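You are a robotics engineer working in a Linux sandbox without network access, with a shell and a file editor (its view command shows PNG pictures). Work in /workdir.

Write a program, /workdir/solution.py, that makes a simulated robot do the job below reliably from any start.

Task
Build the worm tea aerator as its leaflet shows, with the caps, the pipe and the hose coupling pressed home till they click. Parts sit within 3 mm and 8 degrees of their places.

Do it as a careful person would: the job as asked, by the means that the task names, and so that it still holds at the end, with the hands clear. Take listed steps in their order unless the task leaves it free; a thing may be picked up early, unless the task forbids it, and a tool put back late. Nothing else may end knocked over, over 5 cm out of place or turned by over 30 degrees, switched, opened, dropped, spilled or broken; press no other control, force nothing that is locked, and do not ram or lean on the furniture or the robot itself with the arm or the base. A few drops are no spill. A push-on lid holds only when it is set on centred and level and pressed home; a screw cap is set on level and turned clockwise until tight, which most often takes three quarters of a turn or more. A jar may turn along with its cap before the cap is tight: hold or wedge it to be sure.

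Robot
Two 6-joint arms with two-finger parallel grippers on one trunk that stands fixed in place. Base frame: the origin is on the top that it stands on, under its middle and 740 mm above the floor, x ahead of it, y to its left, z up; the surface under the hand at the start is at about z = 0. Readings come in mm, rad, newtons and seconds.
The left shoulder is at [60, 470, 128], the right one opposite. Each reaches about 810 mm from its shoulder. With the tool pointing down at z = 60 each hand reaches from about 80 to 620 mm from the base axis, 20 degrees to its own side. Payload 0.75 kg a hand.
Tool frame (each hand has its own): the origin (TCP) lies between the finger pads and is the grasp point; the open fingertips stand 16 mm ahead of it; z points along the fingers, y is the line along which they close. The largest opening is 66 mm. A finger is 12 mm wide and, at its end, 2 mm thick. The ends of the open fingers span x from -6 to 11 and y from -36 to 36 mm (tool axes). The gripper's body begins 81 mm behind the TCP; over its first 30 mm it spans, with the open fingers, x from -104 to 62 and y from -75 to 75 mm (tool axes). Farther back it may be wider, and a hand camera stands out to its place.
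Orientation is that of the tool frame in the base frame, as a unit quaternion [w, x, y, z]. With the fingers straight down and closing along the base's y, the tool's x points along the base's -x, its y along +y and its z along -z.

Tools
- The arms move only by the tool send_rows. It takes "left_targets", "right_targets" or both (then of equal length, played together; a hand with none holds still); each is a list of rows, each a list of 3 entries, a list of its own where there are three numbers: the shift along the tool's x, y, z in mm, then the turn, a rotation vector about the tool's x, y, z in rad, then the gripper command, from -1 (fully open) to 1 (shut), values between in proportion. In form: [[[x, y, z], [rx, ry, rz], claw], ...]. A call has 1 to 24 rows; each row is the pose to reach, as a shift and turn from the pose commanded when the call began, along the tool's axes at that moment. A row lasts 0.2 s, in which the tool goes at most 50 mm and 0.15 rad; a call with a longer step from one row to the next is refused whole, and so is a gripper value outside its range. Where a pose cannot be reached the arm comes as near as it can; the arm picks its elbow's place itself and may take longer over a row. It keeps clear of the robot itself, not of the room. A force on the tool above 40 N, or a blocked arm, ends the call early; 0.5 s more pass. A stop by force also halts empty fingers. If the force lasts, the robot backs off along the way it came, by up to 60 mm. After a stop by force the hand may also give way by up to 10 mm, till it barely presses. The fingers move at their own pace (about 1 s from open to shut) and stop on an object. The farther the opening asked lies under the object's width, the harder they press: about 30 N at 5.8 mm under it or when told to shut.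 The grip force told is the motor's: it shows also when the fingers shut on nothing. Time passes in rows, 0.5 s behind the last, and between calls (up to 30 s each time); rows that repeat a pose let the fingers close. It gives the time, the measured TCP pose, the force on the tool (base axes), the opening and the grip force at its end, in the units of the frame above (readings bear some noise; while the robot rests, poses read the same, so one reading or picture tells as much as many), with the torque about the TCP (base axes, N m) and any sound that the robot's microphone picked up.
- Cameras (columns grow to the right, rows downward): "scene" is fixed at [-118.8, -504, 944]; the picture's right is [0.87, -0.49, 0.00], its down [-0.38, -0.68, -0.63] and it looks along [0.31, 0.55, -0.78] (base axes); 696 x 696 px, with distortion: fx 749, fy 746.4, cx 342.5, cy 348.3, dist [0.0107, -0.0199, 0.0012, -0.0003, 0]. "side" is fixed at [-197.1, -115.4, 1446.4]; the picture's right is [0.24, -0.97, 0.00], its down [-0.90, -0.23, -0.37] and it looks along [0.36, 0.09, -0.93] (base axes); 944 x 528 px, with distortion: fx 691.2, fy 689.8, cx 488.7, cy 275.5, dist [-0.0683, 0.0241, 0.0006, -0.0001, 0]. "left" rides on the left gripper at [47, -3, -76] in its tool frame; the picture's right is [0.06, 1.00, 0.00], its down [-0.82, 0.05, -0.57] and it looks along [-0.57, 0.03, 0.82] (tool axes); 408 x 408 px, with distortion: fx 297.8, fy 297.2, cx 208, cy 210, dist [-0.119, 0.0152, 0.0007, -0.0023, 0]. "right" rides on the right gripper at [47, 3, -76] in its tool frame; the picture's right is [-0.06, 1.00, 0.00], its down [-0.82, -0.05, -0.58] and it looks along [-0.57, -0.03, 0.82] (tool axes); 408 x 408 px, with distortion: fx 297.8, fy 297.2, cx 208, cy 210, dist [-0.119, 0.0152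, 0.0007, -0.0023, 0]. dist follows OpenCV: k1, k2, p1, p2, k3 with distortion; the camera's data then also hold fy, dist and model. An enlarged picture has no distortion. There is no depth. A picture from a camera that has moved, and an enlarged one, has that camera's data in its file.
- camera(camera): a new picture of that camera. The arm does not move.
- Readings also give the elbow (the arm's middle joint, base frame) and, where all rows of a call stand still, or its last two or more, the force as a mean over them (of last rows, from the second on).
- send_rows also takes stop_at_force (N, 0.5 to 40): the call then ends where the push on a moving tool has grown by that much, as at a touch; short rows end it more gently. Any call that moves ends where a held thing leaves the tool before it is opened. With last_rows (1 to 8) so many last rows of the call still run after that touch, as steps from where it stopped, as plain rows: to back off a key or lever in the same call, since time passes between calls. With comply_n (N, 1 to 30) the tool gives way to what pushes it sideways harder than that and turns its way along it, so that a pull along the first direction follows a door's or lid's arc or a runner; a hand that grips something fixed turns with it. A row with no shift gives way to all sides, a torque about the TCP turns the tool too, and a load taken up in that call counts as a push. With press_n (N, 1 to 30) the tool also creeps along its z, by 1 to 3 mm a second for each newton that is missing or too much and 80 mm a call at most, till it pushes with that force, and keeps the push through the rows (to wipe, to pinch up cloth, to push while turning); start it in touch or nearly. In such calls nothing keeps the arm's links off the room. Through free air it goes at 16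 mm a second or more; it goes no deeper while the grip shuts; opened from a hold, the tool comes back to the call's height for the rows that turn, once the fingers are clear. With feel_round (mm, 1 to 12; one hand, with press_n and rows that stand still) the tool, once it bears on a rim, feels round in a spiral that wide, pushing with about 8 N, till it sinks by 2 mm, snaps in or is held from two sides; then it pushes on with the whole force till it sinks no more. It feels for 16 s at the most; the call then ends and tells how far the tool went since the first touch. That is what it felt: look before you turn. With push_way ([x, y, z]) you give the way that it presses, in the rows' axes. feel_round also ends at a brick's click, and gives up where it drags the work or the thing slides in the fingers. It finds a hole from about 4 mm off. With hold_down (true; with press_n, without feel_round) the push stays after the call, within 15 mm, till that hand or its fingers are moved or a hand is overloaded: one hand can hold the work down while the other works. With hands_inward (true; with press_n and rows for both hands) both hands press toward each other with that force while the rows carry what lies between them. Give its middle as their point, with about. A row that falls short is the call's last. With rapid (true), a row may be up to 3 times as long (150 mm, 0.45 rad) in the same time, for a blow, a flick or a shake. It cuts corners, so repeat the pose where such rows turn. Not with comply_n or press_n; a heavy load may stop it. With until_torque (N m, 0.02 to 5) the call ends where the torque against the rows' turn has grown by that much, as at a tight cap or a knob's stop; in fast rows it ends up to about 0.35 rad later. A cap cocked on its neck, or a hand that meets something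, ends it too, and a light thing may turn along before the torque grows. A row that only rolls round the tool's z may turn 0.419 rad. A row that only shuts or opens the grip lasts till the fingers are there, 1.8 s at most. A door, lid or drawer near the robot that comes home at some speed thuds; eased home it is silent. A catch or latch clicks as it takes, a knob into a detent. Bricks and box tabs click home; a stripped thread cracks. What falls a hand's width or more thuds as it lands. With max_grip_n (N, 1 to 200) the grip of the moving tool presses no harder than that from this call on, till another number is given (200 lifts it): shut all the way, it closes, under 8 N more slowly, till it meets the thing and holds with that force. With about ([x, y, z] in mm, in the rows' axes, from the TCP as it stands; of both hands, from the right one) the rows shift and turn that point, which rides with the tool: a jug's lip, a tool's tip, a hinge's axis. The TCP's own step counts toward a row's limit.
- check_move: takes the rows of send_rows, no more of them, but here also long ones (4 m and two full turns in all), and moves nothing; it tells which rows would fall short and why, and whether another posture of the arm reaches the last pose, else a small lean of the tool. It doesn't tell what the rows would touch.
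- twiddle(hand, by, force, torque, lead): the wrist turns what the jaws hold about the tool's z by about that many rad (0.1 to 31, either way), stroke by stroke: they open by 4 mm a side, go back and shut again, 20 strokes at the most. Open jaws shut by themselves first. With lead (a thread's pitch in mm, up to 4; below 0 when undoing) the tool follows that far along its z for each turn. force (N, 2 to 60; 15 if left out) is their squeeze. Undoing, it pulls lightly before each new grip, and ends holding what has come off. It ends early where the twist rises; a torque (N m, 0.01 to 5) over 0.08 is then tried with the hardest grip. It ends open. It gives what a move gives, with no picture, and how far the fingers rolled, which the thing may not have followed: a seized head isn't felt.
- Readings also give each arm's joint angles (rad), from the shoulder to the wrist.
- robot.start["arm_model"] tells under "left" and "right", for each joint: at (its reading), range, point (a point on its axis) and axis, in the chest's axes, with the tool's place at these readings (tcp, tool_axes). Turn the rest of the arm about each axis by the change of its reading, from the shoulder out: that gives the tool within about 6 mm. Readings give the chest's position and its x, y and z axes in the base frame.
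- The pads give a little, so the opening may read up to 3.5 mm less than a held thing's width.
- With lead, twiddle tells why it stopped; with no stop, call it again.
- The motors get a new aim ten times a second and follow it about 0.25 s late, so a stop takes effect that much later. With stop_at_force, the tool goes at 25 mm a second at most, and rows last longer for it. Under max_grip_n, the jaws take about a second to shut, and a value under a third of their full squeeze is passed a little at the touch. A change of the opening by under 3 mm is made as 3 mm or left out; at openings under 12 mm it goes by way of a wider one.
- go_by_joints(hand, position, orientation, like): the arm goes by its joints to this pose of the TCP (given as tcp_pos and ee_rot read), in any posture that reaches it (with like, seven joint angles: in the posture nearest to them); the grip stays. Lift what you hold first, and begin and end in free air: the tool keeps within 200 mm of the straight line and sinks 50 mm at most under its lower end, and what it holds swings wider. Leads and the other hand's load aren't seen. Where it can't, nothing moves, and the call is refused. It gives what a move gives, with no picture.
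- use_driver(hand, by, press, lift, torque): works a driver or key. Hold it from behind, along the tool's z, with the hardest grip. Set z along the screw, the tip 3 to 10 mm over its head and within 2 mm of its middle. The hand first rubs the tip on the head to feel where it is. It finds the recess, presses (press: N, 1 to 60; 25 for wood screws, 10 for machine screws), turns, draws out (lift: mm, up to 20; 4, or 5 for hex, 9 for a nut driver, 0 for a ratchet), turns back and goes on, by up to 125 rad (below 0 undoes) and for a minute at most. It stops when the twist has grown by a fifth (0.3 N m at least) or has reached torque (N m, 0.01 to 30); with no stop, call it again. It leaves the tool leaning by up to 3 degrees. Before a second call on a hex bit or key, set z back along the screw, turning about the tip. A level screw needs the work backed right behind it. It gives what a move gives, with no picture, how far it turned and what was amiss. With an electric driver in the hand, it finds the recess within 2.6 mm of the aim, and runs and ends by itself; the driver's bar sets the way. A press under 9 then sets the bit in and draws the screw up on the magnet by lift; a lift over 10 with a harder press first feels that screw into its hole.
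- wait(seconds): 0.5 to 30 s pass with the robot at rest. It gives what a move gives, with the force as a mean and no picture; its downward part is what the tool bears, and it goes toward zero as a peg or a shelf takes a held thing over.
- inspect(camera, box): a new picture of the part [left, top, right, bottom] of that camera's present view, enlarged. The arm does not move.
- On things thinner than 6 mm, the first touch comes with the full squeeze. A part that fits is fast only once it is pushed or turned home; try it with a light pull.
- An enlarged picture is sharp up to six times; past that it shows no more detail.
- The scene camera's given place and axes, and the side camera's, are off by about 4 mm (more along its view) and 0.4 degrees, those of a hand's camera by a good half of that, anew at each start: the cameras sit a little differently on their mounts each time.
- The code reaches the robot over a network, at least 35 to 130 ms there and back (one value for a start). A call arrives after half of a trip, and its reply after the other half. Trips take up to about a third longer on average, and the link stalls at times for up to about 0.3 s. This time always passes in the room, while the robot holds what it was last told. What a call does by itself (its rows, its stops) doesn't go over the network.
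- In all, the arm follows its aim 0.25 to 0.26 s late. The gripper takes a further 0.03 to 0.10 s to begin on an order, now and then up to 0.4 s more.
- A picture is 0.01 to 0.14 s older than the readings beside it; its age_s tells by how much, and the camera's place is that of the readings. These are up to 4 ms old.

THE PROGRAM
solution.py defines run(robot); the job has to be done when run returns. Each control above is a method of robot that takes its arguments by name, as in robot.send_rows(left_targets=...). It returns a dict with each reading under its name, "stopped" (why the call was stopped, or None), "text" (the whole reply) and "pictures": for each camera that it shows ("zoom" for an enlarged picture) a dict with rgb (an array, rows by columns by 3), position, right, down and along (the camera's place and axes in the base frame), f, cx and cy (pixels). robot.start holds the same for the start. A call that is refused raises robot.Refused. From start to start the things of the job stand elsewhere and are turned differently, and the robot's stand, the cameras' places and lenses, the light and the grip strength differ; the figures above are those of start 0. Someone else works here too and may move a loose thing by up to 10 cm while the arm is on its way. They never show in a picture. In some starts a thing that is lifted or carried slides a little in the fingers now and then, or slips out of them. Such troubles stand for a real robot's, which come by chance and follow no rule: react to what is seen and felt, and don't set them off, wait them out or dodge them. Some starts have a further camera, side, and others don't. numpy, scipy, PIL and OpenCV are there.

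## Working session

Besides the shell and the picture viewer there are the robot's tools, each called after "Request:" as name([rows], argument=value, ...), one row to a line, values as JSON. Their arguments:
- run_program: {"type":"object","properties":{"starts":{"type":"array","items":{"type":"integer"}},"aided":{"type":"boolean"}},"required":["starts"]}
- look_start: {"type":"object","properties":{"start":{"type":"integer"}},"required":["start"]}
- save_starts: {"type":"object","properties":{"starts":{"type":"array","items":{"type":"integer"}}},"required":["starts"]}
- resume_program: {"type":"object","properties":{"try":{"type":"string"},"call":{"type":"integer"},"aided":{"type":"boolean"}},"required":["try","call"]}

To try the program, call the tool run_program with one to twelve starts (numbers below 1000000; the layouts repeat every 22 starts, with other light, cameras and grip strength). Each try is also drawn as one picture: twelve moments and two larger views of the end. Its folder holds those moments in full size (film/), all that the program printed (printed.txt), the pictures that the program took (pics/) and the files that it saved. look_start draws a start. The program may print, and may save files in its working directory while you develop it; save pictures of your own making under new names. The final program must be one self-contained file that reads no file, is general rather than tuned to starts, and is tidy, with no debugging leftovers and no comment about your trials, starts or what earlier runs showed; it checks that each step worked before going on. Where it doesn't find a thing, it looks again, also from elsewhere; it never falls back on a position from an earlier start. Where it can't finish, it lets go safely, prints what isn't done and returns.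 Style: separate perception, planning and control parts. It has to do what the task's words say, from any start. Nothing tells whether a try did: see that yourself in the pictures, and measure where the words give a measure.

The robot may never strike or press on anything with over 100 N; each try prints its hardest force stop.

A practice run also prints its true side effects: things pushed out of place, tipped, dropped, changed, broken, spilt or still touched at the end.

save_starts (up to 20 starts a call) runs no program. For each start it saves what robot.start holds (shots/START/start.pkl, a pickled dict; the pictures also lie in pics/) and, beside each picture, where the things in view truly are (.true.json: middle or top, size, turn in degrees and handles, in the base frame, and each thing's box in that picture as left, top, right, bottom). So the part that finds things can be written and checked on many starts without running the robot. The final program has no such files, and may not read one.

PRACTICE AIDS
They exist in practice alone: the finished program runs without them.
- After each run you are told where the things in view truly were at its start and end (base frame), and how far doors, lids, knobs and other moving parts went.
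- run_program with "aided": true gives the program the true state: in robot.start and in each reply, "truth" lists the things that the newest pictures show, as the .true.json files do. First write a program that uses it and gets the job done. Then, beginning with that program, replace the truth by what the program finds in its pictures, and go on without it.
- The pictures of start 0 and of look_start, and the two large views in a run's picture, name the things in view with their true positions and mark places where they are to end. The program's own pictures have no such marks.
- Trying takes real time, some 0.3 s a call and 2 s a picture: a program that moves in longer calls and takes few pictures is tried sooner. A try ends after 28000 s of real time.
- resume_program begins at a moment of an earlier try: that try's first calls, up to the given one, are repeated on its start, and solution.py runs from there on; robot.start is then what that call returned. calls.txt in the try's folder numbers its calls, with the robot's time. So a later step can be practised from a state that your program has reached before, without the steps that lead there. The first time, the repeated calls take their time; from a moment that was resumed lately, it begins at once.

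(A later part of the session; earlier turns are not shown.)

```bash
cd /workdir && cat src/l_grasp.py src/d_parts.py
```

```text
from k_scene import *  # DEV

# ======================================================================================
# Planning: how to hold a part, take it and put it on
# ======================================================================================

PAD_MIDDLE = 2.0
FINGERTIPS = np.array([[6.5, 0, 15.7], [-2.0, 0, 15.7]])
THUMB = FINGERTIPS.mean(0)
LEANS = np.array([0, 10, 20, 30, 38, 45, 52, 59, -12, -24, -36]) * DEG
TURNING_LEANS = np.array([0, 20, 38, 45, 52, 70, 90, 110, 136, 141, -24, -38, -45, -70, -90, -110, -128, -134]) * DEG
RAISING_LEANS = np.array([38, 45, 52]) * DEG
HEADINGS = np.arange(-180, 180, 15) * DEG
STAND_OFF, LIFT, HOVER, RELEASE = 42.0, 38.0, 22.0, 9.0
# Ways to vary a grip: its extra cost, how deep and how high it takes the part, and the room that the open fingers leave.
GRIP_VARIANTS = ((0, 3, 0, 13), (0.1, 9, 0, 13), (0.5, 9, 1.5, 13), (0.9, 9, 0, 8), (1.3, 9, 3, 13), (1.5, 9, 1.5, 8))


def grip(kind, lean, depth, rise=0.0):
    """Tool pose in the part's frame: leaning against its axis, with the axis `depth` ahead of the TCP."""
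    axes, pad = tool_axes(0, lean), np.array([PAD_MIDDLE, 0, depth])
    tips = ((FINGERTIPS - pad) @ axes.T)[:, 2]
    height = np.clip(kind.grip_best, kind.grip_low + 1.5 - min(tips.min(), 0), kind.half - 1.5 - max(tips.max(), 0))
    return pose(axes, UP * (height + rise * np.sign(math.cos(lean))) - axes @ pad)


def lean_of(hold):
    return math.atan2(hold[0, 2], -hold[2, 2])


def lift_of(kind, frame):
    """The first move after the grip: the pipe is drawn out of its holder, all else goes straight up."""
    standing = kind is PIPE and abs(frame[2, 2]) > 0.9
    return frame[:3, 2] * np.sign(frame[2, 2]) * (LIFT + 20) if standing else UP * LIFT


def padded_hand(gap):
    """The hand's balls, with some room to spare around its body."""
    balls = hand_balls(gap)
    balls[:, 3] += np.clip(-balls[:, 2] / 25, 0, 3)
    return balls


def strain(arm, q):
    """How awkward a posture is: twisted, near a joint's end, near full stretch or near a singular place."""
    wrist = arm.kinematics.chain(q)[1][3] - arm.kinematics.shoulder
    return (0.35 * q[3] ** 2 + 0.08 * q[5] ** 2 + 2 * ramp(arm.kinematics.spare(q), 0.25, 0.06) + 1.5 * ramp(q[4], 0.6, 0.25)
            + 1.5 * ramp(norm(wrist), 570, 598) + 2 * ramp(norm(wrist[:2]), 130, 50))


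def cheapest(options, rest, limit=math.inf):
    """The best of (cost, option), under a limit, once `rest` has added its share; it returns (extra cost, plan) or None."""
    best = None
    for cost, option in sorted(options, key=lambda item: item[0]):
        if cost >= limit - 0.02:
            break
        found = rest(option)
        if found and cost + found[0] < limit:
            best = found[1]
            limit = best.cost = cost + found[0]
    return best


def remembered(function):
    """A function of a pose that works out each answer only once."""
    answers = {}

    def recall(frame):
        key = (frame * [50, 50, 50, 2]).round().astype(int).tobytes()
        if key not in answers:
            answers[key] = function(frame)
        return answers[key]
    return recall


class Plan:
    """A tool pose to reach, with what goes with it."""

    def __init__(self, arm, tool, **details):
        self.arm, self.tool, self.cost = arm, tool, 0.0
        self.__dict__.update(details)


class Planner:
    """Chooses grasps and ways of putting down that the arm can reach without touching anything else."""

    def __init__(self, scene, arms):
        self.scene, self.arms = scene, arms

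    def things(self, arm, without=None):
        """Obstacles for an arm: those of the scene and the other arm."""
        found = self.scene.things(without)
        for other in self.arms:
            if other is not arm:
                links = LINK_SHARES @ other.kinematics.chain(other.q)[1][1:4]
                found += [Block(pose(None, middle), (radius, radius)) for middle, radius in zip(links, LINK_RADII)]
                found.append(Block(other.tool @ pose(None, (-20, 0, -92)), (88, 78, 108)))
        return found

    def way(self, arm, tool, held=None):
        """Postures that lead to a tool pose, with a part in the hand or none."""
        goal = None if tool is None else arm.kinematics.posture(tool, margin=0.03, spare=3.0, bent=0.15)
        for margin in () if goal is None else (14.0, 7.0, 3.0):
            found = route(arm, goal, self.load(arm, held), self.scene.floors() + self.things(arm), margin)
            if found:
                return found
        raise NoWay('no clear way')

    def viewpoint(self, arm, point, distance=185.0, spare=25.0, held=None, avoid=()):
        """A clear tool pose with a slanting view of the point, from another side than the poses to `avoid`."""
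        blocks, options = self.things(arm), []
        balls = self.load(arm, held)
        for extra, swerve, lean in itertools.product((0, 45, 100), np.arange(-180, 180, 30) * DEG, (-10, 5, 20, 35)):
            tool = viewing_pose(arm, point, distance + extra, bearing(arm, point) + swerve, lean * DEG, 0.4 if held else 0.18)
            q = arm.kinematics.posture(tool)
            if q is not None:
                again = sum(3 * ramp(norm(difference(tool, other)[3:]), 1.0, 0.3) for other in avoid)
                options.append((strain(arm, q) + extra / 70 + ((lean - 8) / 25) ** 2 + again, (tool, q)))

        def rest_of(option):
            tool, q = option
            if room_along(arm, [q], balls, blocks + self.scene.floors())[0] < 16:
                return None
            eye = carry(tool, arm.mount[:3, 3])
            sight = point + unit(eye - point) * np.arange(spare + 12, norm(eye - point), 8)[:, None]
            return 2 * ramp(clearance(sight[None], np.zeros(len(sight)), blocks)[0], 12, 0), Plan(arm, tool)
        plan = cheapest(options, rest_of)
        return plan and plan.tool

    @staticmethod
    def load(arm, held):
        """The balls that ride on the tool."""
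        if not held:
            return hand_balls(arm.gap)
        return np.r_[hand_balls(arm.gap), np.c_[carry(held.frame, held.kind.balls[:, :3]), held.kind.balls[:, 3]]]

    @staticmethod
    def postures(arm, tools):
        """Postures for tool poses, as far as each is in reach and near the one before."""
        found = []
        for tool in tools:
            q = arm.kinematics.posture(tool)
            if q is None or found and np.abs(q - found[-1]).max() > 0.8:
                break
            found.append(q)
        return found

    def taking(self, arm, part, use, leans, near=None, without=None, limit=math.inf):
        """The best grasp of a part. `use(grip)` plans what is done with it next; `near` is a posture to stay close to."""
        kind, rest, use = part.kind, self.scene.resting(part), remembered(use)
        floors, own = self.scene.floors(), Part(kind, rest).blocks()
        things = [block for block in self.things(arm, without or part) if block not in ROBOT_BODY]
        toward = -UP if abs(rest[2, 2]) < 0.999 else level(bearing(arm, part.middle))
        frames = [framed(rest[:3, 3], side * rest[:3, 2], toward) @ pose(turn_z(heading))
                  for side in ((1, -1) if kind.either_way else (1,)) for heading in HEADINGS]
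        options = []
        for lean in leans:
            hold = grip(kind, lean, 9)
            for frame in frames:
                tool = frame @ hold
                q = arm.kinematics.posture(tool) if tool[2, 2] < -0.5 and abs(tool[2, 1]) < 0.5 else None
                if q is not None and use(hold):
                    cost = strain(arm, q) + 4 * tool[2, 1] ** 2 + (0 if near is None else min(sweep(arm, q, near) / 200, 0.7))
                    cost += sum(1.5 * ramp(norm(difference(tool, other)[3:]), 0.7, 0.2) for other in part.tried_grasps)
                    options.append((cost + use(hold).cost, (frame, lean)))

        def rest_of(option):
            frame, lean = option
            for extra, depth, rise, spare in GRIP_VARIANTS:
                hold = grip(kind, lean, depth, rise)
                if depth < 6 and (kind.grip_high - kind.grip_low < 30 or not use(hold)):
                    continue
                tool, opening = frame @ hold, min(kind.width + spare, WIDE_OPEN)
                back = unit(0.25 * UP - tool[:3, 2])
                way = self.postures(arm, [shifted(tool, back * d) for d in np.linspace(0, STAND_OFF, 5)])
                lifted = self.postures(arm, [tool, shifted(tool, lift_of(kind, frame))])
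                if len(way) < 5 or len(lifted) < 2:
                    return None
                hand = padded_hand(opening)
                if room_along(arm, way[:1], hand, floors)[0] < 0.7:
                    continue
                room = room_along(arm, way + lifted[1:], hand, things).min()
                if room < -12:
                    return None
                if room < 1.5 or room_along(arm, way, hand, own).min() < 0.5:
                    continue
                from_body = room_along(arm, way + lifted[1:], hand, ROBOT_BODY).min()
                if from_body < -9 or from_body < 12 and not arm.clears_body([lifted[1], way[-1], way[0]], opening):
                    return None
                plan = Plan(arm, tool, part=part, grip=hold, rest=rest, opening=opening, back=back, lean=lean)
                return extra + 1.5 * ramp(room, 8, 1.5) + 3 * ramp(from_body, 12, -9), plan
            return None
        return cheapest(options, rest_of, limit)

    def putting(self, arm, kind, hold, target, travel=0.0, presses=False, without=None, near=None, rating=None):
        """The best way to bring a part, held with the tool at `hold` in its frame, down onto a target pose.

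        The part may be turned about the vertical, at the cost of `rating(pose)`. It slides `travel` mm from the first
        touch; where the hand cannot follow so far, it is let go `drop` mm early."""
        floors, things = self.scene.floors(), self.things(arm, without)
        above = max(travel + HOVER, (kind.depth(-target[:3, 2]) - (target[:3, :3] @ hold[:3, 3])[2]) + 28)
        heights = np.linspace(above, 0, int(above / 7) + 2)
        most = 0.0 if presses else max(travel - 22, 0.0)
        hand = padded_hand(min(kind.width + RELEASE, WIDE_OPEN))
        options = []
        for heading in HEADINGS + bearing(arm, target[:3, 3]):
            frame = pose(turn_z(heading) @ target[:3, :3], target[:3, 3])
            tool = frame @ hold
            q = arm.kinematics.posture(shifted(tool, UP * above)) if tool[2, 2] < -0.48 else None
            if q is not None:
                give = np.abs(arm.yielding(q, carry(inverse(hold), kind.mouth), -UP * (30 if presses else 10)))
                cost = strain(arm, q) + 12 * (give[3] + give[5]) + (0 if near is None else min(sweep(arm, q, near) / 100, 1.5))
                options.append((cost, tool))

        def rest_of(tool):
            way = self.postures(arm, [shifted(tool, UP * h) for h in heights])
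            room = room_along(arm, way, hand, things)
            free = (room > 1.0) & (room_along(arm, way, hand, floors) > 0.7)
            count = int(np.argmin(np.r_[free, False]))
            if not count or heights[count - 1] > most:
                return None
            while count > 1 and room[count - 1] < 3 and heights[count - 2] <= most and heights[count - 1] > 0:
                count -= 1
            drop = heights[count - 1]
            extra = drop / 25 + ramp(room[:count].min(), 4, 1) + (rating(tool @ inverse(hold)) if rating else 0)
            return extra < math.inf and (extra, Plan(arm, tool, drop=drop, above=above))
        return cheapest(options, rest_of)

    def seating(self, arm, seat, hold, without=None, near=None):
        """The best way onto a seat; grips that hide the part's mouth or tip it out of the picture cost more."""
        awkward = 0.7 * ((lean_of(hold) - seat.kind.lean) / seat.kind.lean_spread) ** 2
        plan = awkward < 4 and self.putting(arm, seat.kind, hold, pose(None, carry(self.scene.base, seat.frame[:3, 3])),
                                            seat.travel, seat.clicks, without, near)
        if plan:
            plan.cost += awkward
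        return plan

    def free_spots(self, arm, kind, near, without=None):
        """Bare places of the bench with room around and above them and within easy reach, the handiest first."""
        points = Grid(20.0, (80, 480), (-540, 541)).points(0).reshape(-1, 3)
        blocks = self.things(arm, without) + self.scene.floors()[1:]
        room = clearance(points[:, None] + UP * 6, np.zeros(1), blocks, enough=kind.radius + 70) - kind.radius
        headroom = clearance(points[:, None] + UP * 110, np.zeros(1), self.things(arm, without), enough=150.0)
        reach = norm((points - arm.kinematics.shoulder)[:, :2], axis=1)
        cost = (3 * ramp(room, 65, 12) ** 2 + 2 * ramp(headroom, 150, 60) + ((reach - 370) / 150) ** 2
                + norm((points - near)[:, :2], axis=1) / 400)
        cost[(room < 12) | ~self.scene.on_bench(points)] = math.inf
        found = []
        while cost.min() < math.inf and len(found) < 3:
            found.append(points[np.argmin(cost)])
            cost[norm(points - found[-1], axis=1) < 70] = math.inf
        return found

    def shelving(self, arm, kind, near, without=None):
        """A function that plans how to set a held part down near a point: upright, or else lying and easy to take."""
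        spots = self.free_spots(arm, kind, near, without)
        seat = min((seat for seats in STEPS for seat in seats if seat.kind is kind), key=lambda seat: seat in self.scene.built)
        seating = remembered(lambda hold: self.seating(arm, seat, hold, without))

        @remembered
        def handiness(frame):
            plan = self.taking(arm, Part(kind, frame), seating, RAISING_LEANS, without=without)
            return 0.5 + plan.cost if plan else math.inf

        def plan_for(hold, posture=None):
            lean, plans = lean_of(hold), []
            for spot in spots:
                if abs(lean) < 62 * DEG:
                    plans.append(self.putting(arm, kind, hold, pose(None, spot + UP * kind.half), without=without, near=posture))
                if 28 * DEG < abs(lean) < 152 * DEG and kind is not PIPE and not any(plans):
                    lying = framed(spot + UP * kind.radius, EX, -UP * np.sign(lean))
                    plans.append(self.putting(arm, kind, hold, lying, without=without, near=posture, rating=handiness))
            return min(filter(None, plans), key=lambda plan: plan.cost + 0.15 * plans.index(plan), default=None)
        return plan_for

    def best_taking(self, parts, use, leans, chosen):
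        """The best grasp of any of the parts, by the arm `chosen` or by either.

        Parts on the deck go first, and those that have given trouble last."""
        best, limit = None, math.inf
        pairs = [(norm((part.middle - arm.kinematics.shoulder)[:2]), arm, part) for part in parts for arm in self.arms]
        for reach, arm, part in sorted(pairs, key=lambda pair: abs(pair[0] - 350)):
            if chosen in (None, arm) and reach < 760:
                handicap = part.failures - 5 * (self.scene.ground(part.middle) == DECK)
                plan = self.taking(arm, part, use(arm, part), leans, chosen and chosen.q, limit=limit - handicap)
                if plan:
                    best, limit = plan, plan.cost + handicap
        return best

    def direct(self, parts, seat, chosen=None):
        """The best grasp from which one of the parts can go straight onto the seat."""
        return self.best_taking(parts, lambda arm, part: lambda hold: self.seating(arm, seat, hold, part), LEANS, chosen)

    def staging(self, parts, chosen=None):
        """The best grasp with which one of the parts can be set down elsewhere, more handily."""
        return self.best_taking(parts, lambda arm, part: self.shelving(arm, part.kind, part.middle, part), TURNING_LEANS, chosen)

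    def thumbing(self, arm, point):
        """A tool pose with the fingertips bearing on the point from above."""
        options = []
        for lean, heading in itertools.product((0, 12, 24), HEADINGS):
            axes = tool_axes(heading, lean * DEG)
            tool = pose(axes, point - axes @ THUMB)
            q = arm.kinematics.posture(shifted(tool, UP * HOVER))
            if q is not None and arm.kinematics.posture(tool) is not None:
                options.append((strain(arm, q) + lean / 40, (tool, q)))
        things = self.things(arm)
        return cheapest(options, lambda option: room_along(arm, [option[1]], hand_balls(0), things)[0] > 8
                        and (0, Plan(arm, option[0])))
from c_fit import *  # DEV

# ======================================================================================
# The kit: each part's frame has its origin in the middle and z up as it is built in
# ======================================================================================


def ring(inner, outer, height):
    return [(inner, 0), (outer, 0), (outer, height), (inner, height)]


class Kind:
    """A kind of part. `band` is the stretch of its side that the fingers may hold: radius, lowest, best and highest z.

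    `lean` is the tool's lean against its axis at which the camera sees it go on best, and the spread of that."""

    def __init__(self, name, paint, profile, band, either_way=False, squeeze=4.5, lean=(25, 30)):
        profile = np.array(profile, float)
        self.name, self.paint, self.either_way = name, paint, either_way
        self.squeeze, (self.lean, self.lean_spread) = squeeze, np.array(lean) * DEG
        self.radius, self.half = profile[:, 0].max(), profile[:, 1].max() / 2
        self.profile = profile - [0, self.half]
        self.shape = Shape((0, 0, paint, self.profile))
        self.width = 2.0 * band[0]
        self.grip_low, self.grip_best, self.grip_high = np.array(band[1:]) - self.half
        self.size = math.hypot(self.radius, self.half)
        self.mouth = -UP * self.half
        self.balls = np.array([(*((self.radius - 2) * level(k * math.pi / 4) + UP * z), 2.5) for k in range(8)
                               for z in np.linspace(2 - self.half, self.half - 2, int(self.half / 9) + 2)])

    def corners(self, frame, spare=0.0):
        """Points around both ends of the part."""
        return carry(frame, [(self.radius + spare) * level(k * math.pi / 3) + UP * end * (self.half + spare)
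                             for k in range(6) for end in (-1, 1)])

    def depth(self, axis):
        """How far the part reaches below its middle when its z points along the axis."""
        return np.max(self.profile[:, 0] * math.hypot(axis[0], axis[1]) - self.profile[:, 1] * axis[2])


GASKET = Kind('gasket', 'black', ring(5.6, 16, 12), (16, 0, 6, 12), either_way=True, squeeze=3.8)
STONE = Kind('stone', 'blue', ring(5.55, 14.5, 45), (14.5, 0, 27, 45), either_way=True)
CAP = Kind('cap', 'orange', [(0, 10), (5.35, 10), (5.35, 0), (12, 0), (12, 14), (9, 17), (0, 17)],
           (12, 0, 7.5, 14), squeeze=10)
PIPE = Kind('pipe', 'white', [(0, 0), (6.5, 0), (8, 2.5), (8, 162.5), (6.5, 165), (0, 165)],
            (8, 40, 122, 160), either_way=True, squeeze=10, lean=(5, 15))
COLLAR = Kind('collar', 'red', ring(8.7, 15, 22), (15, 0, 12, 22), either_way=True)
BASKET = Kind('basket', 'steel', [(8.6, 0), (27.9, 0), (27.9, 3.5), (27.1, 6), (27.1, 68), (28, 70.5), (28, 80),
                                  (24.3, 80), (24.3, 4), (11.55, 4), (11.55, 76), (8.6, 76)], (27.1, 8, 32, 66))
LID = Kind('lid', 'green', [(8.7, 0), (28.5, 0), (28.5, 5), (15, 5), (15, 20), (8.7, 20)], (15, 5, 13, 20))
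COUPLING = Kind('coupling', 'brass', [(0, 14), (8.35, 14), (8.35, 0), (13, 0), (13, 20), (4.6, 23), (4.6, 26.5),
                                      (6.05, 26.5), (4.6, 31.5), (6.05, 31.5), (4.6, 36.5), (6.05, 36.5), (4.6, 43), (0, 43)],
                (13, 0, 10, 20), squeeze=10)

DECK_RADIUS, DECK, POST_TOP, SOCKET_TOP, PIPE_TOP = 98.0, 26.5, 93.5, 44.5, 191.5
POSTS = [70.7 * level(k * math.pi / 2) for k in range(4)]


class Seat:
    """A part's place on the base: the height of its underside there, and where it first meets its post or socket.

    Parts that click have a `thumb`: the gap of the fingertips that press on them, and the height at which they bear."""

    def __init__(self, kind, place, bottom, entry, thumb=None):
        self.kind, self.thumb, self.travel = kind, thumb, entry - bottom
        self.clicks = thumb is not None
        self.frame = pose(None, place + UP * (bottom + kind.half))
        self.top = bottom + 2 * kind.half

    def solid(self):
        return (*self.frame[:2, 3], self.kind.paint, self.kind.profile + [0, self.frame[2, 3]])


STEPS = [[Seat(GASKET, post, DECK, POST_TOP) for post in POSTS],
         [Seat(STONE, post, DECK + 12, POST_TOP) for post in POSTS],
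         [Seat(CAP, post, DECK + 57, POST_TOP, thumb=(5, 17)) for post in POSTS],
         [Seat(PIPE, 0 * UP, DECK, SOCKET_TOP, thumb=(0, 165))],
         [Seat(COLLAR, 0 * UP, SOCKET_TOP, PIPE_TOP)],
         [Seat(BASKET, 0 * UP, SOCKET_TOP + 22, PIPE_TOP)],
         [Seat(LID, 0 * UP, SOCKET_TOP + 102, PIPE_TOP)],
         [Seat(COUPLING, 0 * UP, PIPE_TOP - 14, PIPE_TOP, thumb=(17, 21))]]


def base_shape(built):
    """The socket, what shows of the posts, and the parts on their seats."""
    solids = [(0, 0, 'grey', np.array(ring(8.35, 16, SOCKET_TOP - DECK)) + [0, DECK])]
    for x, y, _ in POSTS:
        foot = max([DECK] + [seat.top for seat in built if np.allclose(seat.frame[:2, 3], (x, y))])
        if foot < POST_TOP:
            solids.append((x, y, 'brass', [(0, foot), (5, foot), (5, POST_TOP - 2.75), (3.5, POST_TOP), (0, POST_TOP)]))
    return Shape(*solids, *[seat.solid() for seat in built])
```

```bash
cd /workdir && cat src/f_arm.py src/h_route.py
```

```text
from e_gripper import *  # DEV
from devtrace import *  # DEV

# ======================================================================================
# Control: one arm
# ======================================================================================

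WRIST_FLEX = 0.5 * DEG                                          # for each N m
STIFFNESS = np.array([60.0, 240.0, 310.0, 15.0, 100.0, 15.0])    # of the joints' servos, N m a radian


def claw_for(gap):
    return float(np.clip(1 - 2 * gap / WIDE_OPEN, -1, 1))


class Trouble(Exception):
    """A step did not go as planned; the scene has to be looked at anew."""


class Bump(Trouble):
    """The hand has met something."""


class Slip(Trouble):
    """The part has left the fingers."""


class NoWay(Trouble):
    """There is no clear way to a pose."""


class Missing(Trouble):
    """A part is not at the place where it was."""

    def __init__(self, kind, place):
        super().__init__(f'the {kind.name} is not where it was')
        self.kind, self.place = kind, place


class Lost(Trouble):
    """The base is not where it was."""


class Arm:
    """One arm: its readings corrected by calibration, moves that allow for joint friction, and its camera."""

    def __init__(self, robot, side):
        self.robot, self.side = robot, side
        self.kinematics = Kinematics(robot.start['arm_model'][side], np.array(robot.start['chest position']))
        self.errors = np.zeros(9)            # joint zero offsets, then the flex of shoulder, elbow and wrist
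        self.told_mounts, self.greys = [], []
        self.mount_error = np.eye(4)
        self.lag_trim = np.zeros((2, 6))
        self.claw = -1.0
        self.take(robot.start)
        self.commanded = self.read_tool
        self.spare_view = View(robot.start['pictures'][side])
        self.note_mount(self.spare_view)
        self.heard = ''

    # ---- state

    def take(self, reply):
        w, x, y, z = reply[self.side + '_ee_rot']
        self.read_tool = pose(Rotation.from_quat([x, y, z, w]).as_matrix(), reply[self.side + '_tcp_pos'])
        self.joint_readings = [float(angle) for angle in reply[self.side + '_joint angles']]
        self.read_q = self.angles_of(self.read_tool, self.kinematics.from_readings(self.joint_readings))
        self.gap = reply[self.side + '_finger_gap']
        self.squeeze = abs(reply[self.side + '_gripper_force'])
        self.force = np.array(reply[self.side + '_wrist_force'])

    def angles_of(self, tool, q):
        """Joint angles near q that give this tool pose."""
        scale = np.array([1, 1, 1, 100, 100, 100])
        for _ in range(2):
            now, points, axes = self.kinematics.chain(q)
            slopes = np.c_[np.cross(axes, now[:3, 3] - points), axes].T * scale[:, None]
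            q = q + np.linalg.solve(slopes.T @ slopes + 100 * np.eye(6), slopes.T @ (difference(tool, now) * scale))
        return q

    def loads(self, q):
        """Gravity's torque on each joint in N m, from rough link masses."""
        tool, points, axes = self.kinematics.chain(q)
        centres = np.array([points[1] + 0.7 * (points[2] - points[1]), points[2] + 0.4 * (points[3] - points[2]),
                            points[2] + 0.85 * (points[3] - points[2]), *carry(tool, [(0, 0, -155), (-22, 0, -100)])])
        weights = np.triu(np.ones((6, 5)), -1) * [0.8, 0.8, 0.32, 0.4, 0.6] * 9.81e-3
        return (np.cross(axes, weights @ centres - points * weights.sum(1, keepdims=True)) @ -UP)

    def correction(self, q, errors=None):
        """True joint angles less read ones."""
        errors = self.errors if errors is None else errors
        flex = np.r_[0, errors[6:8], np.full(3, WRIST_FLEX + errors[8])]
        return errors[:6] + flex * self.loads(q)

    @property
    def q(self):
        return self.read_q + self.correction(self.read_q)

    @property
    def tool(self):
        return self.kinematics.tool(self.q)

    def holds(self, width):
        return abs(self.gap - width + 1) < 3.2 and self.squeeze > 3

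    # ---- camera

    def note_mount(self, view):
        self.told_mounts.append(difference(inverse(self.read_tool) @ view.told, np.eye(4)))
        self.told_mount = nudged(np.eye(4), np.median(self.told_mounts, axis=0))

    @property
    def mount(self):
        return self.mount_error @ self.told_mount

    def camera_pose(self, read_q, errors=None):
        return self.kinematics.tool(read_q + self.correction(read_q, errors)) @ self.mount

    def look(self, at=None):
        """A picture from the hand; with `at`, enlarged to hold these points."""
        box = None if at is None else self.zoom_box(at)
        if box is None:
            reply = self.robot.camera(camera=self.side)
            picture = reply['pictures'][self.side]
            if len(self.greys) < 8:
                self.greys.append(usual_grey(picture['rgb']))
        else:
            reply = self.robot.inspect(camera=self.side, box=box)
            picture = reply['pictures']['zoom']
        view = View(picture, np.median(self.greys, axis=0))
        if len(self.told_mounts) < 25:
            self.note_mount(view)
        view.arm, view.gap = self, self.gap
        view.read_q = self.angles_of(view.told @ inverse(self.told_mount), self.read_q)
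        self.place_view(view)
        trace_view(view, reply)  # DEV
        return view

    def place_view(self, view):
        view.frame = self.camera_pose(view.read_q)
        view.tool = view.frame @ inverse(self.mount)
        cover_fingers(view, view.tool, view.gap)
        return view

    def lens(self, tool=None):
        """The camera as it would stand with the tool at this pose."""
        self.spare_view.frame = (self.tool if tool is None else tool) @ self.mount
        return self.spare_view

    def zoom_box(self, points):
        lens = self.lens()
        px = np.clip(lens.pixels(points), 0, [lens.width, lens.height])
        size = max(np.ptp(px, axis=0).max() + 16, lens.width / 6)
        if size > 0.85 * min(lens.width, lens.height):
            return None
        corner = np.clip((px.min(0) + px.max(0) - size) / 2, 0, [lens.width - size, lens.height - size])
        return [int(c) for c in (*corner, *(corner + size))]

    # ---- motion

    def lags(self, q):
        """How far the command leads each joint while it moves up (first row) or down."""
        load = self.loads(q)
        both = np.array([[0.12, 0.12, -0.07, 0.13, 0.12, 0.2], [-0.12, -0.22, -0.85, -0.15, -0.25, -0.2]])
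        both[:, 1] += -0.12 * load[1] + np.array([0.065, -0.065]) * abs(load[1])
        both[:, 2] += np.array([-0.03, -0.12]) * (load[2] - 4.7)
        both[:, 3] -= 0.35 * load[3]
        return both * DEG + self.lag_trim

    def aim(self, q, going):
        """The pose to command for the true joint angles q; `going` is each joint's direction, from -1 to 1."""
        up, down = self.lags(q)
        return self.kinematics.tool(q - self.correction(q) + (up + down) / 2 + going * (up - down) / 2)

    def call(self, name, **arguments):
        try:
            reply = getattr(self.robot, name)(**arguments)
        except self.robot.Refused as refusal:
            raise Trouble(f'{name} refused: {refusal}')
        self.take(reply)
        self.heard += reply['text']
        trace(self, name, reply)  # DEV
        if 'out of reach' in reply['text']:
            self.commanded = self.read_tool
            raise Bump('the arm fell short')
        if reply['stopped']:
            self.commanded = self.read_tool
            raise (Bump if 'force' in reply['stopped'] or 'block' in reply['stopped'] else Slip)(reply['stopped'])
        return reply

    def targets(self, aims, claw):
        """Commanded poses as the robot's rows."""
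        moves = [inverse(self.commanded) @ aim for aim in aims]
        return {self.side + '_targets': [[move[:3, 3].tolist(), turn_vector(move).tolist(), claw] for move in moves]}

    def clears_body(self, postures, gap):
        """Ask the robot whether it would let the hand reach these postures, and a little more, so near its own body."""
        over = self.kinematics.raised(postures[0], 120)
        aims = [self.aim(q, np.zeros(6)) for q in (*np.linspace(self.q, over, 10)[1:], *postures)]
        inward = [unit((self.kinematics.shoulder - aim[:3, 3]) * [1, 1, 0]) for aim in aims]
        try:
            reply = self.robot.check_move(**self.targets([shifted(aim, 3 * way) for aim, way in zip(aims, inward)], claw_for(gap)))
        except self.robot.Refused:
            return False
        note('   check_move', reply['text'][:110])  # DEV
        short = re.search(r'short: row ([\d, ]+)', reply['text'])
        return not short or int(short[1].split(',')[-1]) <= len(aims) - len(postures)

    def send(self, aims):
        """Play commanded poses as rows, adding rows where a step would be too long."""
        rows, last = [], self.commanded
        for aim in aims:
            step = difference(aim, last)
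            count = int(max(norm(step[:3]) / 48, norm(step[3:]) / 0.145)) + 1
            rows += [nudged(last, step * (k + 1) / count) for k in range(count)]
            last = aim
        while rows:
            count = len(rows) if len(rows) <= 24 else min(24, len(rows) - 6)
            self.call('send_rows', **self.targets(rows[:count], self.claw))
            self.commanded, rows = rows[count - 1], rows[count:]
            LOG['calls'][-1]['commanded'] = self.commanded  # DEV

    def pin(self):
        """Command the present pose outright, so that rows count from a known pose again."""
        goal = self.aim(self.q, np.zeros(6))
        x, y, z, w = Rotation.from_matrix(goal[:3, :3]).as_quat().tolist()
        self.call('go_by_joints', hand=self.side, position=goal[:3, 3].tolist(), orientation=[w, x, y, z],
                  like=self.joint_readings)
        self.commanded = goal

    def rise(self, height):
        """Straight up from wherever a stop has left the hand."""
        self.send([shifted(self.commanded, UP * min(h, height)) for h in np.arange(8, height + 24, 8)])
        self.pin()

    def feel_down(self):
        """Straight down until the hand or its load touches something."""
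        aims = [shifted(self.commanded, -UP * depth) for depth in np.linspace(0, self.tool[2, 3], 24)]
        with contextlib.suppress(Bump):
            self.call('send_rows', **self.targets(aims, self.claw), stop_at_force=8)
        self.commanded = self.read_tool

    def follow(self, path, pace=30.0, pause=0, free=True):
        """Pass through true joint angles at `pace` mm a row, then ease the motors into their dead band.

        In `free` air, what each joint then lacks is its lag in this posture, and is allowed for from then on."""
        aims, start, last, going = [], self.q, self.q, np.zeros(6)
        for q in path:
            step = difference(self.kinematics.tool(q), self.kinematics.tool(last))
            count = int(max(norm(step[:3]), np.abs(q - last).max() * 330, norm(step[3:]) * 280) / pace) + 1
            going = np.clip(going + (q - last) / (0.04 * DEG), -1, 1)
            aims += [self.aim(last + (q - last) * min((k + 1) / count, 1), going) for k in range(count + pause)]
            last = q
        self.send(aims + aims[-1:] * (3 - pause) + [self.aim(last, going * 0.3)])
        trace_move(self, start, last, going, free)  # DEV
        if free:
            lack = np.clip(last - self.q, -0.5 * DEG, 0.5 * DEG)
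            self.lag_trim += 0.4 * lack * np.array([going > 0.9, going < -0.9])
            self.lag_trim = np.clip(self.lag_trim, -0.8 * DEG, 0.8 * DEG)

    def straight(self, tool, spacing=12.0):
        """Joint angles along the straight way to a tool pose."""
        start = self.tool
        step = difference(tool, start)
        count = int(max(norm(step[:3]), 150 * norm(step[3:])) / spacing) + 1
        path = [self.q]
        for k in range(count):
            q = self.kinematics.posture(nudged(start, step * (k + 1) / count), margin=0.02, spare=1.0, bent=0.1)
            if q is None or np.abs(q - path[-1]).max() > 1.0:
                raise Trouble('the straight way leaves the reach')
            path.append(q)
        return path[1:]

    def line(self, tool, pace=13.0, free=True):
        self.follow(self.straight(tool, min(pace * 0.95, 12.0)), pace, free=free)

    def settle(self, tool, point, tolerance, pace=13.0):
        """Bring a point that rides on the tool to its place: within `tolerance` sideways, thrice that in height."""
        for _ in range(5):
            miss = (carry(self.tool, point) - carry(tool, point)) / [1, 1, 3]
            if norm(miss) < tolerance and norm(difference(self.tool, tool)[3:]) < 0.015:
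                return
            self.line(tool, pace)

    def yielding(self, q, point, force):
        """How far the joints give way when the tool's point pushes with a force."""
        tool, points, axes = self.kinematics.chain(q)
        return np.cross(axes, carry(tool, point) - points) @ force / 1000 / STIFFNESS

    def push(self, q, point, forces):
        """Press with one force after another, a row each, at the posture q."""
        self.send([self.aim(q + self.yielding(q, point, force), np.zeros(6)) for force in forces])

    def set_gap(self, gap):
        self.claw = claw_for(gap)
        self.send([self.commanded])
from g_calibrate import *  # DEV

# ======================================================================================
# Planning: ways through free air
# ======================================================================================


# Balls along the upper arm and the forearm: their shares of shoulder, elbow and wrist, and their radii.
LINK_SHARES = np.r_[np.linspace((1, 0, 0), (0, 1, 0), 7)[3:], np.linspace((0, 1, 0), (0, 0, 1), 8)[1:]]
LINK_RADII = np.array([35, 35, 38, 45, 40, 35, 35, 35, 38, 38, 38], float)


def room_along(arm, postures, balls, blocks):
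    """Room around the arm and the balls that ride on its tool, for each posture."""
    chains = [arm.kinematics.chain(q) for q in postures]
    hand = placed([tool for tool, _, _ in chains], balls)
    links = LINK_SHARES @ np.array([points[1:4] for _, points, _ in chains])
    return np.minimum(clearance(hand, balls[:, 3], blocks), clearance(links, LINK_RADII, blocks))


def sweep(arm, a, b):
    """About how far the hand travels between two postures."""
    reach = norm((arm.kinematics.tool(a)[:3, 3] + arm.kinematics.tool(b)[:3, 3]) / 2 - arm.kinematics.shoulder)
    return norm((b - a) * [reach + 40, reach, 420, 220, 220, 130])


def route(arm, goal, balls, blocks, margin):
    """Postures to pass on a clear way to the goal, lowest way first; None if there is no such way."""
    start, kinematics = arm.q, arm.kinematics
    ends = room_along(arm, [start, goal], balls, blocks)
    known = {}

    def clear(a, b):
        key = a.tobytes() + b.tobytes()
        if key not in known:
            postures = np.linspace(a, b, int(sweep(arm, a, b) / 14) + 2)
            needed = [min(margin, ends[0] - 1.5 + 0.1 * sweep(arm, start, q), ends[1] - 1.5 + 0.1 * sweep(arm, q, goal))
                      for q in postures]
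            known[key] = np.all(room_along(arm, postures, balls, blocks) >= needed)
        return known[key]

    heights = sorted(itertools.product((0, 35, 70, 120, 180, 260), repeat=2), key=sum)
    for detour in (False, True):
        for first, second in heights:
            way = [start, kinematics.raised(start, first) if first else start,
                   kinematics.raised(goal, second) if second else goal, goal]
            if detour:
                middle = (way[1] + way[2]) / 2
                way.insert(2, np.r_[middle[0], -0.6, 1.7, middle[3:]])
            legs = [(a, b) for a, b in zip(way, way[1:]) if a is not b]
            if all(clear(a, b) for a, b in sorted(legs, key=lambda leg: sweep(arm, *leg))):
                return [b for _, b in legs]
    return None


def viewing_pose(arm, point, distance, heading, lean, off_axis=0.0):
    """Tool pose from which the camera sees the point, `off_axis` toward the picture's free upper half."""
    axes = tool_axes(heading, lean)
    sight = arm.mount[:3, :3] @ [0, -math.sin(off_axis), math.cos(off_axis)]
    return pose(axes, point - axes @ (arm.mount[:3, 3] + distance * sight))


def bearing(arm, point):
    way = np.asarray(point)[:2] - arm.kinematics.shoulder[:2]
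    return math.atan2(way[1], way[0])


def polar(arm, reach, degrees, height, lean):
    """A tool pose given by its reach and bearing from the arm's shoulder, mirrored for the right arm."""
    heading = degrees * DEG * np.sign(arm.kinematics.shoulder[1])
    return pose(tool_axes(heading, lean * DEG), arm.kinematics.shoulder * [1, 1, 0] + reach * level(heading) + UP * height)


def parked(arm):
    return polar(arm, 220, 0, 270, -10)
```

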